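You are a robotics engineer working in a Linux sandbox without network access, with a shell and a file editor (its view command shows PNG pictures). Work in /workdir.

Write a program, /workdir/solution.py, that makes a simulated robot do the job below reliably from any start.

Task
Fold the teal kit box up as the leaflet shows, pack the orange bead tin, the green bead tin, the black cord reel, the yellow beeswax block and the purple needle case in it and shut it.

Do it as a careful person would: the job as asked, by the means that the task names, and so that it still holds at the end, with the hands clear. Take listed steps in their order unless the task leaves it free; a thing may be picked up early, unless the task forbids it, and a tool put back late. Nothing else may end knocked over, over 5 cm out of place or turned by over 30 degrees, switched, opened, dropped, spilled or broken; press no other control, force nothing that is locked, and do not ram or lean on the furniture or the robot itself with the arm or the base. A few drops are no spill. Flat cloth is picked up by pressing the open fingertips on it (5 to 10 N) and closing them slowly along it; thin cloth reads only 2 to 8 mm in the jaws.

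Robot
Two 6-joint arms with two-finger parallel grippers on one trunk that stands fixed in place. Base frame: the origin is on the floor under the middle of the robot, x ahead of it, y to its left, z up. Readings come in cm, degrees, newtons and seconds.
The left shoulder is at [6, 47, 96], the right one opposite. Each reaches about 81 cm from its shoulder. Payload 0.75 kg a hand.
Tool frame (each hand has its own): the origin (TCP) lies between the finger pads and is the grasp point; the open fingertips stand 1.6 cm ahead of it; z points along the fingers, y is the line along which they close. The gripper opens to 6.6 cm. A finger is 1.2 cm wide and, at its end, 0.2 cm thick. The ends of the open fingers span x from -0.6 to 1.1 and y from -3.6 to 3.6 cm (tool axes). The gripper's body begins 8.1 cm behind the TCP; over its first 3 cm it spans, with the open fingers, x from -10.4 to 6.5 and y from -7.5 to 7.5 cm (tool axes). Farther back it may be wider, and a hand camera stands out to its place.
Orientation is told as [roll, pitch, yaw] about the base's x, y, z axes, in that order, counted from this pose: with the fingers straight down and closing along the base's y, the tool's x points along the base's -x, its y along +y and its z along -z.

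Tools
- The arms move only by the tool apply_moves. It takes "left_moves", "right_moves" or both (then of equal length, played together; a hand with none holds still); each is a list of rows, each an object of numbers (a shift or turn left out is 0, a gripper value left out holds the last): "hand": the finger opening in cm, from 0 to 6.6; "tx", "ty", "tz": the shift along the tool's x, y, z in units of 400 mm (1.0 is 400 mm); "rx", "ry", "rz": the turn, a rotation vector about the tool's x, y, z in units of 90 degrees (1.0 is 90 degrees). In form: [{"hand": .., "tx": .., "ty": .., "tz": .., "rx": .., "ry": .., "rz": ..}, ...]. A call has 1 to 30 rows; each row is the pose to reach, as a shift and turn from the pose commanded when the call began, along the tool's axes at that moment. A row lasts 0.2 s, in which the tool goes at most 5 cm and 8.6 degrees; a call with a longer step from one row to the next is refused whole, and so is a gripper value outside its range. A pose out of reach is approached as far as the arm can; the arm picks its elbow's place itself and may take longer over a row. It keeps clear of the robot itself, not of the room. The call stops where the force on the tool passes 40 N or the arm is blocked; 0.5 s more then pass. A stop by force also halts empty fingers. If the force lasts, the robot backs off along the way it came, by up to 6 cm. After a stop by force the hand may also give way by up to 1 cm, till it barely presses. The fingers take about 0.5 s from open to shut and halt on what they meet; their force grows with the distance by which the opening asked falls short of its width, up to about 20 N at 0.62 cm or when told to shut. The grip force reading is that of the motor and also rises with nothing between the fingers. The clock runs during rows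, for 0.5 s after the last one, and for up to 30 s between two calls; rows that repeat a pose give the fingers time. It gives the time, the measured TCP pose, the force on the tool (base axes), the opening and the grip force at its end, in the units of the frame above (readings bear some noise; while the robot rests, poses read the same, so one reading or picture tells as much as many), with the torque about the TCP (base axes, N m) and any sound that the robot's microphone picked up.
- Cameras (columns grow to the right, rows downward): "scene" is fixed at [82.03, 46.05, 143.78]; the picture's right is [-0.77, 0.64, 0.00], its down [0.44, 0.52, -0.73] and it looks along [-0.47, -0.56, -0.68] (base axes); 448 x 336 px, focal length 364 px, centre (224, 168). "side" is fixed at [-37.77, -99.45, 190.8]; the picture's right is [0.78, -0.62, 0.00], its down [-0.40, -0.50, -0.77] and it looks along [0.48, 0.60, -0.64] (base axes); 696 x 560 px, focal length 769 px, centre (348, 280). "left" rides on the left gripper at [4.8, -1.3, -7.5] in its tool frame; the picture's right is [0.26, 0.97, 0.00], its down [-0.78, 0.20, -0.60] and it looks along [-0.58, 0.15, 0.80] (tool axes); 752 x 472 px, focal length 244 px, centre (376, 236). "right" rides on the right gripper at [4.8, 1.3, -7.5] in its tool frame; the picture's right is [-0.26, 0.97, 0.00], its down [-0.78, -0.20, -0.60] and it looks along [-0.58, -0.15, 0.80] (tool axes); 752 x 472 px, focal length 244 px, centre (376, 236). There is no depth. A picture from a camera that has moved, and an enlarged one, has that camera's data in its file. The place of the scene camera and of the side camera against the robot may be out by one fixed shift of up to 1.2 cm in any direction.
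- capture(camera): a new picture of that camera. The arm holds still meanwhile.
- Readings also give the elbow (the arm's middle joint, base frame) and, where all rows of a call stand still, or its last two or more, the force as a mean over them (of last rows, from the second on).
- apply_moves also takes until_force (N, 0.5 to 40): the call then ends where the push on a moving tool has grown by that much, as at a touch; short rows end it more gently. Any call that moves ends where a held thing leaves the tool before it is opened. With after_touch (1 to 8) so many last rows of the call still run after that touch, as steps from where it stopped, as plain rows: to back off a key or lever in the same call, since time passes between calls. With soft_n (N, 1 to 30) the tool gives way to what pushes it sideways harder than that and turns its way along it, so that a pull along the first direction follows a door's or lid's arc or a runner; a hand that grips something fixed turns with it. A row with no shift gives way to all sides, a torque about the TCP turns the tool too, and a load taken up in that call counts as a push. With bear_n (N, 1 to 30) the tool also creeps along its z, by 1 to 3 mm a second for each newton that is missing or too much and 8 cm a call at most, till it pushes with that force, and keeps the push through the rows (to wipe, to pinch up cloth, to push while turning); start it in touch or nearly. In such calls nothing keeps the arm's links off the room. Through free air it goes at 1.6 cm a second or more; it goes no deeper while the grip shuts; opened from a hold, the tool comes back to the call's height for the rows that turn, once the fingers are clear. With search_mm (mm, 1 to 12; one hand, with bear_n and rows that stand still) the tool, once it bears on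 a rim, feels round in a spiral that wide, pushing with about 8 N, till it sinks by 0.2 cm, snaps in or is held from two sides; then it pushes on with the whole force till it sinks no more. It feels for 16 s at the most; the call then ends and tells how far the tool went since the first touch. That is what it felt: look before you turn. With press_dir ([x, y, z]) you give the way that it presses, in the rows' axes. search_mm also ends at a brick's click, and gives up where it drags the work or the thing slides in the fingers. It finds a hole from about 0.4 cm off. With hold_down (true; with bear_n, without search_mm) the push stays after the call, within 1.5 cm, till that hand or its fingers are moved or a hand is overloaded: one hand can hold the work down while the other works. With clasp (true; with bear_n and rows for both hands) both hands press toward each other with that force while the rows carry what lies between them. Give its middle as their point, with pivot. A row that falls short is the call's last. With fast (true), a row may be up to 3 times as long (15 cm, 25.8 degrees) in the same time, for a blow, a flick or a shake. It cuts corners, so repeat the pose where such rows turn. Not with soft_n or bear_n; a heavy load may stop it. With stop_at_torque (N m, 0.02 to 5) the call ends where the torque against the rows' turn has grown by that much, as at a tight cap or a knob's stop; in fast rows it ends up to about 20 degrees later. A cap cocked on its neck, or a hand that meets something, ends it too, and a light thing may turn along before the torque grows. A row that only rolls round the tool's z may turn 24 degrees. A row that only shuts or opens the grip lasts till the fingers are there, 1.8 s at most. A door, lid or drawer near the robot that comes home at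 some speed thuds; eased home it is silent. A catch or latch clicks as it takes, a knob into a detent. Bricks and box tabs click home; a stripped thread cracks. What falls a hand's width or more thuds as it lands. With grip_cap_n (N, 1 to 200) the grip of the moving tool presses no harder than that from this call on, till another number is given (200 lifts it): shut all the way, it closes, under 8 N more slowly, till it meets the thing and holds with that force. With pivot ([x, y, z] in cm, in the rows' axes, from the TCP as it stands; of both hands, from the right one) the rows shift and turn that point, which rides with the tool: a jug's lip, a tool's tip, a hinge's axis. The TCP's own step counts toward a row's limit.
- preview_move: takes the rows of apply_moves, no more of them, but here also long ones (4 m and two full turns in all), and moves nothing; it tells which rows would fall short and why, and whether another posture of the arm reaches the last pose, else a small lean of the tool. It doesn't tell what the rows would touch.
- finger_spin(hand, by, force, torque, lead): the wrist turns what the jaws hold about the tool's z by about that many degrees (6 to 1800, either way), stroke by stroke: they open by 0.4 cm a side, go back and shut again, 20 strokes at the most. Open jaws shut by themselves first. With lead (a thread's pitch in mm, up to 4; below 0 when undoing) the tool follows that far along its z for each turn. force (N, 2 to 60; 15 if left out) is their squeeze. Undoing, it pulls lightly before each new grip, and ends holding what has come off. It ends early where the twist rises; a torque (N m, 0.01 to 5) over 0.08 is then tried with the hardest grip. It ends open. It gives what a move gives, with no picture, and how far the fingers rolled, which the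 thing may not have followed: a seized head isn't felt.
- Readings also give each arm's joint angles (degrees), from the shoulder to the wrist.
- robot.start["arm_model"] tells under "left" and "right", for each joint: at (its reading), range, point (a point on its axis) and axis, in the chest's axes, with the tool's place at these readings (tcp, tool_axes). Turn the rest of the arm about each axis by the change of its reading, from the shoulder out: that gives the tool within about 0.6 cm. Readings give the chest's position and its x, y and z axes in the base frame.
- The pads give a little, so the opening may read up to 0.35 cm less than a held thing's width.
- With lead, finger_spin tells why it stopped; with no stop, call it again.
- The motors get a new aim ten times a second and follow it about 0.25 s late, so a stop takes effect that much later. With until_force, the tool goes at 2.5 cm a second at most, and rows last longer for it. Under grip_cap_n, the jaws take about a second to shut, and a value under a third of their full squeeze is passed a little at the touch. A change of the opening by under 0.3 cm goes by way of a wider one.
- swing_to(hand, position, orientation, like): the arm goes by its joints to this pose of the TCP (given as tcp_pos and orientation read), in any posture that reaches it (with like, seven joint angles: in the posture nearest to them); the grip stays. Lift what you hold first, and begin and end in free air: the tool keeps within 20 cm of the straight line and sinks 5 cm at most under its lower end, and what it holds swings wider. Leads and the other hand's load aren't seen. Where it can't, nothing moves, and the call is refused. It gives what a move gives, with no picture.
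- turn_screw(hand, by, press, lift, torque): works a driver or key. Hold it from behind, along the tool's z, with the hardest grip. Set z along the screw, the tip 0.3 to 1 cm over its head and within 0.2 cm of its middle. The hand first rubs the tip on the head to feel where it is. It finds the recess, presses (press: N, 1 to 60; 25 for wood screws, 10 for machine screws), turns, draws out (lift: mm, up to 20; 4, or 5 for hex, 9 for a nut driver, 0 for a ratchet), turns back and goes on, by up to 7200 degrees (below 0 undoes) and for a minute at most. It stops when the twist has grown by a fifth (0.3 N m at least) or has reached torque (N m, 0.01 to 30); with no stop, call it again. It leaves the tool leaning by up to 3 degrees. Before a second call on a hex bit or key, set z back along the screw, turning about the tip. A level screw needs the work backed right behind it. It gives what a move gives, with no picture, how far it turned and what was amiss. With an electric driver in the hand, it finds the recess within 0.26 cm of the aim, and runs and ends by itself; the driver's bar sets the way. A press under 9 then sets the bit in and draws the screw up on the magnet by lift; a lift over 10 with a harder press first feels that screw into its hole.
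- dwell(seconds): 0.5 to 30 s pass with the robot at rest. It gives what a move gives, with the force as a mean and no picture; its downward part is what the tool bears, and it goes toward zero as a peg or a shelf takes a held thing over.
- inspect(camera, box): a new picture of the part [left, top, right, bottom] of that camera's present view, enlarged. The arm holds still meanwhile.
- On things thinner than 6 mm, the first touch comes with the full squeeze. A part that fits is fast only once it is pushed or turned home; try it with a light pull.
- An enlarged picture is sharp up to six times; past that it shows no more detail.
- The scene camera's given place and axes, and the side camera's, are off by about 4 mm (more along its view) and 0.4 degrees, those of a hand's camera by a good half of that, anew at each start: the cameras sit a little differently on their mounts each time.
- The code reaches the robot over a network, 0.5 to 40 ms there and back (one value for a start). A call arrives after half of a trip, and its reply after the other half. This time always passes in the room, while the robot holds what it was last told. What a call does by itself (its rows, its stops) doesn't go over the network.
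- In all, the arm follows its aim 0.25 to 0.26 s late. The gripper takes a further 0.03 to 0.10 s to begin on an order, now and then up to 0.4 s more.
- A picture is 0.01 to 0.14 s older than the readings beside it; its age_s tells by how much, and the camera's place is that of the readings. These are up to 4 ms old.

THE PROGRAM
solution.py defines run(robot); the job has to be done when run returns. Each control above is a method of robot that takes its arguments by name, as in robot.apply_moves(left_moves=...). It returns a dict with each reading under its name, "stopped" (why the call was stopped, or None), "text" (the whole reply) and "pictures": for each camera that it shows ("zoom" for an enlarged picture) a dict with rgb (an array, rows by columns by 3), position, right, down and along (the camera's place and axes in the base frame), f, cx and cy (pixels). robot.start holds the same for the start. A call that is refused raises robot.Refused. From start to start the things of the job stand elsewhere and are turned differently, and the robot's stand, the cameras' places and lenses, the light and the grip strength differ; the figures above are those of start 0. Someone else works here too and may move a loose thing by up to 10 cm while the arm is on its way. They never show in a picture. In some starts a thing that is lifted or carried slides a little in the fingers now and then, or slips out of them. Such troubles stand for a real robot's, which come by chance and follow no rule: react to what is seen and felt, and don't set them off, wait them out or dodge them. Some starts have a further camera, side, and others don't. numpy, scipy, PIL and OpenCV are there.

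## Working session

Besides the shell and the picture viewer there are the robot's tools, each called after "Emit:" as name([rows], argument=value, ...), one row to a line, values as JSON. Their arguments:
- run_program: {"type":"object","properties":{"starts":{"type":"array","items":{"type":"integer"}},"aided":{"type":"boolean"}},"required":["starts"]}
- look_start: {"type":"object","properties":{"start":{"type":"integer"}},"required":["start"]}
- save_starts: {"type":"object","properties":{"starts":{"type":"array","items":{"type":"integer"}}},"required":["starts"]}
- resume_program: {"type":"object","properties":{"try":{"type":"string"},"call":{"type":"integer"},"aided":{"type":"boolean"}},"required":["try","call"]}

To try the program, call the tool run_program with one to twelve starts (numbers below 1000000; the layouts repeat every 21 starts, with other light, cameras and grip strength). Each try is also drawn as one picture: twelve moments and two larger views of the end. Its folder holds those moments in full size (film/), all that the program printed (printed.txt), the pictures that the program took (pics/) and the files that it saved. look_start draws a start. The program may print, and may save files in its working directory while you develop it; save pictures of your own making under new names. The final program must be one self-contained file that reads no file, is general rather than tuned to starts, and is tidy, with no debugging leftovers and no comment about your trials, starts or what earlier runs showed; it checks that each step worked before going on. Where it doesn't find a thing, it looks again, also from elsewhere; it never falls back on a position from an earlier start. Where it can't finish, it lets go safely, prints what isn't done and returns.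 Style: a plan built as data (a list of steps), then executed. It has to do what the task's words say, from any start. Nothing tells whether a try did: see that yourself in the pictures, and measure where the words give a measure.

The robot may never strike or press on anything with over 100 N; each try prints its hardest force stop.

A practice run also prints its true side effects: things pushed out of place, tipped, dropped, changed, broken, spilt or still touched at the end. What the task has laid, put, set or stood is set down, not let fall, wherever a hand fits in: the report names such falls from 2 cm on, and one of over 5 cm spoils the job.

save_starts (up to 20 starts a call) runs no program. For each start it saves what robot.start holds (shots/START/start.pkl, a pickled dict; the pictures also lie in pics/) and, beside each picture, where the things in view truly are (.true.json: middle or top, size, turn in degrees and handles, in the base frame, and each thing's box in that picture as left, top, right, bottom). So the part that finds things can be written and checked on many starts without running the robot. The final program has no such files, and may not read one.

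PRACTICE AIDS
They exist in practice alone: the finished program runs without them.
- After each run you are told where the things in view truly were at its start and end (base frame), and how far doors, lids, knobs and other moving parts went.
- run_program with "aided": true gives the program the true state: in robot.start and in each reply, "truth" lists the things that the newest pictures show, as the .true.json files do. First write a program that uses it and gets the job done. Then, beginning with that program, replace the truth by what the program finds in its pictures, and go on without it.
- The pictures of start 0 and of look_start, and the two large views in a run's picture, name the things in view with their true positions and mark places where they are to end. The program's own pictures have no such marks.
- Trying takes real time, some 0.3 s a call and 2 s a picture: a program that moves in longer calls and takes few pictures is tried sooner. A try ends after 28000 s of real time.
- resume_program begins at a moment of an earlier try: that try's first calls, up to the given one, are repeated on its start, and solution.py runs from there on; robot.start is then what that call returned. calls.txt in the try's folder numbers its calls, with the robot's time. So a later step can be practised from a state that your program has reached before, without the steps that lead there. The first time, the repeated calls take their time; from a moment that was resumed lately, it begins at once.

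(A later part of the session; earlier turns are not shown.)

```bash
cd /workdir; ls; ls dev; wc -l dev/lib0.py dev/kin.py dev/mot0.py dev/mot1.py dev/prim.py dev/p2.py; cat mk.sh; cat dev/lib0.py dev/kin.py
```

```text
__pycache__
dev
mk.sh
pics
runs
shots
solution.py
start0
e1.py
e10.py
e11.py
e12.py
e13.py
e14.py
e15.py
e16.py
e17.py
e18.py
e19.py
e2.py
e20.py
e21.py
e22.py
e23.py
e24.py
e25.py
e26.py
e27.py
e28.py
e29.py
e3.py
e30.py
e31.py
e32.py
e33.py
e34.py
e35.py
e36.py
e37.py
e38.py
e39.py
e4.py
e40.py
e41.py
e42.py
e43.py
e44.py
e45.py
e46.py
e47.py
e48.py
e49.py
e5.py
e50.py
e51.py
e52.py
e6.py
e7.py
e8.py
e9.py
feas.py
feas2.py
fit1.py
fit2.py
fit3.py
fit4.py
fit5.py
fit6.py
grid.py
kin.py
lib0.py
lidlog.py
maps.py
mont.py
mot0.py
mot1.py
p2.py
prim.py
rect.py
show.py
   72 dev/lib0.py
   28 dev/kin.py
   41 dev/mot0.py
   39 dev/mot1.py
   45 dev/prim.py
  360 dev/p2.py
  585 total
#!/bin/bash
cd /workdir; cat dev/lib0.py dev/kin.py dev/mot0.py dev/mot1.py dev/prim.py dev/p2.py "$@" > solution.py; python3 -m py_compile solution.py; date
import numpy as np, pickle, time
from scipy.spatial.transform import Rotation as Rot
R0=np.diag([-1.,1,-1])
def rpy2R(o): return Rot.from_euler('xyz',o,degrees=True).as_matrix()@R0
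def R2rpy(R): return Rot.from_matrix(R@R0).as_euler('xyz',degrees=True)
def rv(v): return Rot.from_rotvec(np.radians(np.asarray(v,float))).as_matrix()
def f1(v,n=2): return np.round(np.asarray(v,float),n).tolist()
LOG=[]
class Bot:
    def __init__(s,robot):
        s.r=robot; s.last=robot.start
        s.cmd={h:(np.array(robot.start[h+'_tcp_pos']),rpy2R(robot.start[h+'_orientation'])) for h in('left','right')}
        s.n=0
    def pose(s,h): return np.array(s.last[h+'_tcp_pos']),rpy2R(s.last[h+'_orientation'])
    def note(s,r,tag):
        s.n+=1
        if 'left_tcp_pos' in r: s.last=r
        if 'heard' in r: print('HEARD',r['heard'])
        LOG.append((s.n,tag,{k:v for k,v in r.items() if k not in('pictures','text')},dict(s.cmd)))
        return r
    def swing(s,h,p,R,**k):
        r=s.r.swing_to(hand=h,position=f1(p,3),orientation=f1(R2rpy(R),3),**k)
        s.cmd[h]=(np.array(p,float),R); return s.note(r,'swing')
    def rows(s,h,poses):
        p0,Rc=s.cmd[h]; out=[]
        for q in poses:
            t=Rc.T@(np.array(q[0])-p0)/40; w=Rot.from_matrix(Rc.T@q[1]).as_rotvec()/(np.pi/2)
            row=dict(tx=t[0],ty=t[1],tz=t[2],rx=w[0],ry=w[1],rz=w[2])
            if len(q)>2 and q[2] is not None: row['hand']=q[2]
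            out.append({k:float(v) for k,v in row.items()})
        return out
    def play(s,h,poses,**k):
        for i in range(0,len(poses),30):
            ps=poses[i:i+30]
            r=s.r.apply_moves(**{h+'_moves':s.rows(h,ps)},**k)
            s.cmd[h]=(np.array(ps[-1][0],float),ps[-1][1]); s.note(r,'play')
            if r['stopped']: print('STOPPED',r['stopped']); break
        return r
    def line(s,a,b,step=2.5,ang=7,g=None):
        w=Rot.from_matrix(a[1].T@b[1]).as_rotvec()
        n=int(max(1,np.ceil(np.linalg.norm(np.array(b[0])-a[0])/step),np.ceil(np.degrees(np.linalg.norm(w))/ang)))
        return [(np.array(a[0])+(np.array(b[0])-a[0])*(i/n),a[1]@Rot.from_rotvec(w*i/n).as_matrix(),g) for i in range(1,n+1)]
    def go(s,h,p,R=None,g=None,step=2.5,hold=0,**k):
        if R is None: R=s.cmd[h][1]
        ps=s.line(s.cmd[h],(p,R),step,g=g); ps+=[ps[-1]]*hold
        return s.play(h,ps,**k)
    def show(s,h,tag=''):
        p,R=s.pose(h); pc,Rc=s.cmd[h]
        print(s.n,tag,h[0],'t',s.last['time'],'p',f1(p),'err',f1(p-pc),'rerr',f1(np.degrees(Rot.from_matrix(R@Rc.T).as_rotvec()),1),'F',s.last[h+'_contact_force'],'w',s.last[h+'_gripper_width'])
    def cap(s,c): return s.note(s.r.capture(camera=c),'cap')
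    def zoom(s,c,P,rad):
        pic=s.r.start['pictures'][c]; d=np.array(P)-pic['position']; z=d@pic['along']
        u=pic['cx']+pic['f']*(d@pic['right'])/z; v=pic['cy']+pic['f']*(d@pic['down'])/z; k=pic['f']*rad/z
        H,W=pic['rgb'].shape[:2]; kx=k*W/H
        u=np.clip(u,kx,W-kx); v=np.clip(v,k,H-k)
        return s.note(s.r.inspect(camera=c,box=[int(u-kx),int(v-k),int(u+kx),int(v+k)]),'zoom')
    def save(s): pickle.dump(LOG,open('log.pkl','wb'))
def truth(r): return {t['name'].replace('teal kit box ',''):t for t in r.get('truth',[])}
def boxframe(T):
    b=T['teal kit box']; return np.array([b['centre'][0],b['centre'][1],74.0]),rv([0,0,b['yaw']])
SH={'left side':'LS','right side':'RS','left front ear':'LF','right front ear':'RF','left back ear':'LB','right back ear':'RB','front wall':'FW','wall top':'WT','inner wall':'IW','back wall':'BW','lid':'LID','left lid wing':'LW','right lid wing':'RW','lid flap':'FL'}
def angs(r):
    T=truth(r); s=' '.join('%s%.0f'%(v,T[k]['now']) for k,v in SH.items() if k in T and abs(T[k]['now'])>0.5 and v not in MUTE)
    if 'teal kit box' in T: b=T['teal kit box']; s+=' | %s y%s t%s'%(b['centre'],b['yaw'],b['tilt'])
    return s
def toolR(z,y):
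    z=np.array(z,float); z/=np.linalg.norm(z); y=np.array(y,float); y-=z*(y@z); y/=np.linalg.norm(y)
    return np.column_stack([np.cross(y,z),y,z])
def tr(b,h,tag=''):
    p,R=b.pose(h); pc,Rc=b.cmd[h]; snd=[l for l in b.last['text'].split('\n') if 'sound' in l or 'hear' in l]
    print(b.n,tag,h[0],f1(p),'e',f1(p-pc),'F',b.last[h+'_contact_force'],'w',b.last[h+'_gripper_width'],angs(b.last),*snd)
MUTE=[]
SIDE={'left':-1.,'right':1.}
UPPER=np.array([5.955,0,30.]); FORE=30.0; HAND=19.97
MT=np.array([[0,0,1.],[0,1,0],[-1,0,0]])
def rx(a): c,s=np.cos(a),np.sin(a); return np.array([[1,0,0],[0,c,-s],[0,s,c]])
def ry(a): c,s=np.cos(a),np.sin(a); return np.array([[c,0,s],[0,1,0],[-s,0,c]])
def rz(a): c,s=np.cos(a),np.sin(a); return np.array([[c,-s,0],[s,c,0],[0,0,1]])
def shoulder(h): return np.array([6.,-47*SIDE[h],96.])
def chain(h,q):
    S=shoulder(h); A=rz(q[0]); B=A@ry(q[1]); E=S+B@UPPER; C=B@ry(q[2]-np.pi/2); Wr=E+C[:,0]*FORE
    D=C@rx(q[3]); F=D@ry(q[4]); G=F@rx(q[5])
    return Wr+G[:,0]*HAND,G@MT,np.array([S,S,E,Wr,Wr,Wr]),np.array([A[:,2],A[:,1],A[:,1],C[:,0],D[:,1],F[:,0]])
def fk(h,q): return chain(h,q)[:2]
def wrap(a): return (a+np.pi)%(2*np.pi)-np.pi
def ik(h,p,R,near=None):
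    w=np.asarray(p)-R[:,2]*HAND-shoulder(h); r=np.hypot(w[0],w[1]); d=np.hypot(r,w[2]); L=np.linalg.norm(UPPER); off=np.arctan2(UPPER[0],UPPER[2])
    if d>L+FORE: return None
    q0=np.arctan2(w[1],w[0])
    q1=np.arctan2(r,w[2])-np.arccos((L*L+d*d-FORE*FORE)/(2*L*d))-off
    q2=np.pi-np.arccos((L*L+FORE*FORE-d*d)/(2*L*FORE))+off
    M=(rz(q0)@ry(q1+q2-np.pi/2)).T@R@MT.T
    q4=np.arccos(np.clip(M[0,0],-1,1)); q3=np.arctan2(M[1,0],-M[2,0]); q5=np.arctan2(M[0,1],M[0,2])
    a=np.array([q0,q1,q2,q3,q4,q5]); b=np.array([q0,q1,q2,wrap(q3+np.pi),-q4,wrap(q5+np.pi)])
    if near is not None and abs(b[3]-near[3])<abs(a[3]-near[3]): return b
    return a
def qread(h,r):
    j=np.radians(r[h+'_joint angles'])[[0,1,3,4,5,6]]; s=SIDE[h]; return j*[s,1,1,s,1,s]
def jac(h,q):
    p,R,O,Z=chain(h,q); return np.vstack([np.cross(Z,p-O).T,Z.T])
```

```bash
cd /workdir; cat dev/mot0.py dev/mot1.py dev/prim.py
```

```text
FRIC=np.radians([.27,.79,.44,.13,.1,.32])
def sag(h,q):
    p,R,O,Z=chain(h,q); g=np.array([0,0,-1.])
    M=[(.8,(O[1]+O[2])/2,1),(.7,O[2]+(O[3]-O[2])*.55,2),(.75,O[3]+R[:,2]*7-R[:,0]*1,5)]
    return np.radians([0,.17,.18,1.1,.3,0])*np.array([sum(m*Z[j]@np.cross(P-O[j],g) for m,P,last in M if j<=last) for j in range(6)])*.0981
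class Bot2(Bot):
    def __init__(s,robot,dq):
        Bot.__init__(s,robot); s.dq={h:np.radians(dq[h]) for h in SIDE}; s.dir={h:np.zeros(6) for h in SIDE}; s.qd={h:s.qm(h) for h in SIDE}; s.des={h:s.true(h) for h in SIDE}
    def qm(s,h): return ik(h,*s.pose(h),near=qread(h,s.last))+s.dq[h]
    def true(s,h): return fk(h,s.qm(h))
    def comp(s,h,p,R):
        q=ik(h,p,R,s.qd[h]); s.dir[h]=np.clip(s.dir[h]+wrap(q-s.qd[h])/np.radians(.15),-1,1); s.qd[h]=q; s.des[h]=(np.array(p),R)
        return fk(h,q-s.dq[h]+FRIC*s.dir[h]-sag(h,q))
    def jump(s,h,p,R):
        q=ik(h,p,R); s.qd[h]=s.qm(h); sg=np.array([SIDE[h],1,1,SIDE[h],1,SIDE[h]])
        return s.swing(h,*s.comp(h,p,R),like=f1(np.degrees(np.insert(q*sg,2,0))))
    def path(s,h,wps,step=1.2,hold=1,**k):
        ps=[]; a=s.des[h]
        for w in wps:
            w=(np.array(w[0],float),w[1] if len(w)>1 and w[1] is not None else a[1],w[2] if len(w)>2 else None)
            ps+=s.line(a,w,step,5,w[2]); a=w
        ps=[(*s.comp(h,p,R),g) for p,R,g in ps]; ps+=[ps[-1]]*hold
        r=s.play(h,ps,**k)
        if r['stopped']: s.cmd[h]=s.pose(h); s.qd[h]=s.qm(h); s.des[h]=s.true(h); s.dir[h]*=0
        return r
def tt(b,h,c,B,tipv,tag=''):
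    p,R=b.true(h); pd,Rd=b.des[h]; snd=[l for l in b.last['text'].split('\n') if 'sound' in l or 'hear' in l]
    print(b.n,tag,h[0],f1(B.T@(p+R@tipv-c)),'e',f1(B.T@(p+R@tipv-pd-Rd@tipv)),'F',f1(B.T@b.last[h+'_contact_force'],0),'w',b.last[h+'_gripper_width'],angs(b.last),*snd)
DQ9={'left':[0.3,-0.34,0.17,-1.5,-0.37,1.3],'right':[-2.11,-0.15,-0.37,4.69,2.76,2.59]}
KJ=np.array([80,160,240,60,200,10.])
def fpath(s,h,wps,tipv,hold=0,**k):
    ps=[]
    for w in wps:
        p,R,F=w[:3]; g=w[3] if len(w)>3 else None
        q=ik(h,np.array(p)-R@tipv,R,s.qd[h]); s.dir[h]=np.clip(s.dir[h]+wrap(q-s.qd[h])/np.radians(.15),-1,1); s.qd[h]=q; s.des[h]=fk(h,q)
        _,_,O,Z=chain(h,q); tau=np.array([Z[j]@np.cross(p-O[j],F) for j in range(6)])/100
        ps.append((*fk(h,q-s.dq[h]+FRIC*s.dir[h]-sag(h,q)+tau/KJ),g))
    r=s.play(h,ps+[ps[-1]]*hold,**k)
    if r['stopped']: s.cmd[h]=s.pose(h); s.qd[h]=s.qm(h); s.des[h]=s.true(h); s.dir[h]*=0
    return r
Bot2.fpath=fpath
TIP=1.69
def unit(v): v=np.asarray(v,float); return v/np.linalg.norm(v)
UP=np.array([0,0,1.])
def drive(s,h,wps,hold=0,step=2.5,ang=5,**k):
    """wps: (point, R, tipv, F, g): interpolated in the point that rides at tipv"""
    if not hasattr(s,'F'): s.F={a:np.zeros(3) for a in SIDE}
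    ps=[]; p0,Ra=s.des[h]; Fa=s.F[h]
    for w in wps:
        P,Rb,tv,Fb,g=w[:5]; Fb=np.zeros(3) if Fb is None else np.array(Fb,float); P0=p0+Ra@tv
        rot=Rot.from_matrix(Ra.T@Rb).as_rotvec()
        n=int(max(1,np.ceil(np.linalg.norm(P-P0)/step),np.ceil(np.degrees(np.linalg.norm(rot))/ang),np.ceil(np.linalg.norm(Fb-Fa)/6)))
        for i in range(1,n+1):
            t=i/n; R=Ra@Rot.from_rotvec(rot*t).as_matrix(); p=P0+(P-P0)*t; F=Fa+(Fb-Fa)*t
            q=ik(h,p-R@tv,R,s.qd[h]); s.dir[h]=np.clip(s.dir[h]+wrap(q-s.qd[h])/np.radians(.15),-1,1); s.qd[h]=q
            _,_,O,Z=chain(h,q); tau=np.array([Z[j]@np.cross(p-O[j],F) for j in range(6)])/100
            if np.linalg.norm(F)>1: s.dir[h][1:3]=np.clip(tau[1:3]/.6,-1,1)
            ps.append((*fk(h,q-s.dq[h]+FRIC*s.dir[h]-sag(h,q)+tau/KJ),g))
        p0,Ra,Fa=P-Rb@tv,Rb,Fb
    s.des[h]=(p0,Ra); s.F[h]=Fa
    r=s.play(h,ps+[ps[-1]]*hold,**k)
    if r['stopped']: s.cmd[h]=s.pose(h); s.qd[h]=s.qm(h); s.des[h]=s.true(h); s.dir[h]*=0; s.F[h]=np.zeros(3)
    return r
Bot2.drive=drive
class Hinge:
    def __init__(s,b,h,O,u,flip=None):
        s.b,s.h,s.O,s.u=b,h,np.array(O,float),unit(u); s.v=np.cross(s.u,UP); s.s=1
        if flip is None:
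            q=ik(h,s.O+UP*2,s.R(0)); flip=abs(q[5])>np.pi/2
        if flip: s.s=-1
    def R(s,phi): return rv(s.v*phi)@toolR(-UP,-s.u*s.s)
    def P(s,a,z): return s.O+s.u*a+UP*z
    def A(s,a,z,phi,w,f=0,g=None): return (s.P(a,z),s.R(phi),np.array([0,s.s*w/2,TIP]),-UP*f,g)
    def Bf(s,a,z,phi,w,f=0,g=None): return (s.P(a,z),s.R(phi),np.array([0,-s.s*w/2,TIP]),-UP*f,g)
    def st(s,tag=''):
        b,h=s.b,s.h; p,R=b.true(h); w=b.last[h+'_gripper_width']; M=np.array([s.u,UP])
        A=M@(p+R@[0,s.s*w/2,TIP]-s.O); Bt=M@(p+R@[0,-s.s*w/2,TIP]-s.O); F=M@b.last[h+'_contact_force']
        snd=[l for l in b.last['text'].split('\n') if 'sound' in l or 'hear' in l]
        print(b.n,tag,'A',f1(A),'B',f1(Bt),'F',f1(F,0),'w',w,b.last[h+'_gripper_force'],angs(b.last),*snd)
    def w(s): return s.b.last[s.h+'_gripper_width']
zA=lambda phi:.28+.2*np.sin(np.radians(max(phi,0)))
LASTT={}
def frame(b):
    LASTT.update(truth(b.last)); return boxframe(LASTT)
def now(b,name):
    LASTT.update(truth(b.last)); return LASTT.get(name,{}).get('now',0.)
def goto(b,h,w):
    p,R,tv=w[:3]; b.jump(h,p-R@tv,R)
    if hasattr(b,'F'): b.F[h]=np.zeros(3)
def drag(b,h,at,c1,yaw1,press=7):
    c,B=frame(b); B1=rv([0,0,yaw1]); c1=np.array([*c1,74.]); P=c+B@[*at,0]; P1=c1+B1@[*at,0]; turn=B1@B.T
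    cands=[B@toolR(-UP,[np.cos(a),np.sin(a),0]) for a in np.arange(4)*np.pi/2]
    R=min(cands,key=lambda R:max(abs(ik(h,P+UP*2,R)[5]),abs(ik(h,P1+UP*2,turn@R)[5])))
    tv=np.array([0,0,TIP]); goto(b,h,(P+UP*8,R,tv))
    b.drive(h,[(P+UP*1.5,R,tv,None,5),(P+UP*.5,R,tv,None,None),(P+UP*.28,R,tv,-UP*press,None),(P1+UP*.28,turn@R,tv,-UP*press,None)],hold=1,step=2)
    b.drive(h,[(P1+UP*.4,turn@R,tv,None,None),(P1+UP*9,turn@R,tv,None,None)]); b.cap(h); print('drag',c1,yaw1,angs(b.last))
def ratchet(b,H,L,name,a=-1.2,press=8,top=22,goal=35,t0=-3):
    h=H.h; w=min(6.6,L-a+.45)
    goto(b,h,H.A(a,8,t0,w)); b.cap(h)
    b.drive(h,[H.A(a,1.5,t0,w,g=w),H.A(a,.5,t0,w),H.A(a,.28,t0,w,press)],hold=1); out=[]
    wc=w-.6
    for k in range(6):
        b.drive(h,[H.A(a,.28,t0,wc,press,0)],hold=2,grip_cap_n=9); w1=H.w()
        out.append('[%.0f F%.0f w%.2f'%(now(b,name),b.last[h+'_contact_force'][2],w1))
        if k==0: w0=w1
        if now(b,name)>goal: break
        b.drive(h,[H.A(a,zA(f),f,w1,press,w1-.36) for f in np.arange(t0,top+1,2.5)],grip_cap_n=200)
        out.append('%.0f g%.0f w%.2f]'%(now(b,name),b.last[h+'_gripper_force'],H.w()))
        wo=min(6.6,w1+.5)
        b.drive(h,[H.A(a,zA(top),top,wo,press,wo)]*2+[H.A(a,.28,t0,wo,press)],ang=7)
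        wc=min(w1,L*np.cos(np.radians(now(b,name)))-a)
    print(name,*out)
    b.drive(h,[H.A(a,.28,0,w1+.6,press,w1+.6),H.A(a,.5,0,w1+.6),H.A(a,6,0,w1+.6)],grip_cap_n=200); H.st('up')
def held(H,th,s,w,g=None,f=0):
    t=np.radians(th); return (H.P(s*np.cos(t),.14+s*np.sin(t)),H.R(th-90),np.array([0,0,TIP]),-UP*f,g)
def upright(b,H,name,th0=70,over=106,s=1.5):
    h=H.h
    b.drive(h,[held(H,th0,6.5,5.6,5.6),held(H,th0,s,5.6)],hold=1); H.st('around')
    b.drive(h,[held(H,th0,s,0,0)],hold=2); H.st('grip')
    b.drive(h,[held(H,over,s,0)],hold=1,ang=4); H.st('over')
    b.drive(h,[held(H,over,s,0,3.0),held(H,92,s,0),held(H,92,7,0)]); H.st('up')
def fold(b,h,O,u,L,name,**k):
    c,B=frame(b); H=Hinge(b,h,c+B@O,B@u); ratchet(b,H,L,name,**k)
    c,B=frame(b); H.O=c+B@O
    if now(b,name)>25: upright(b,H,name)
```

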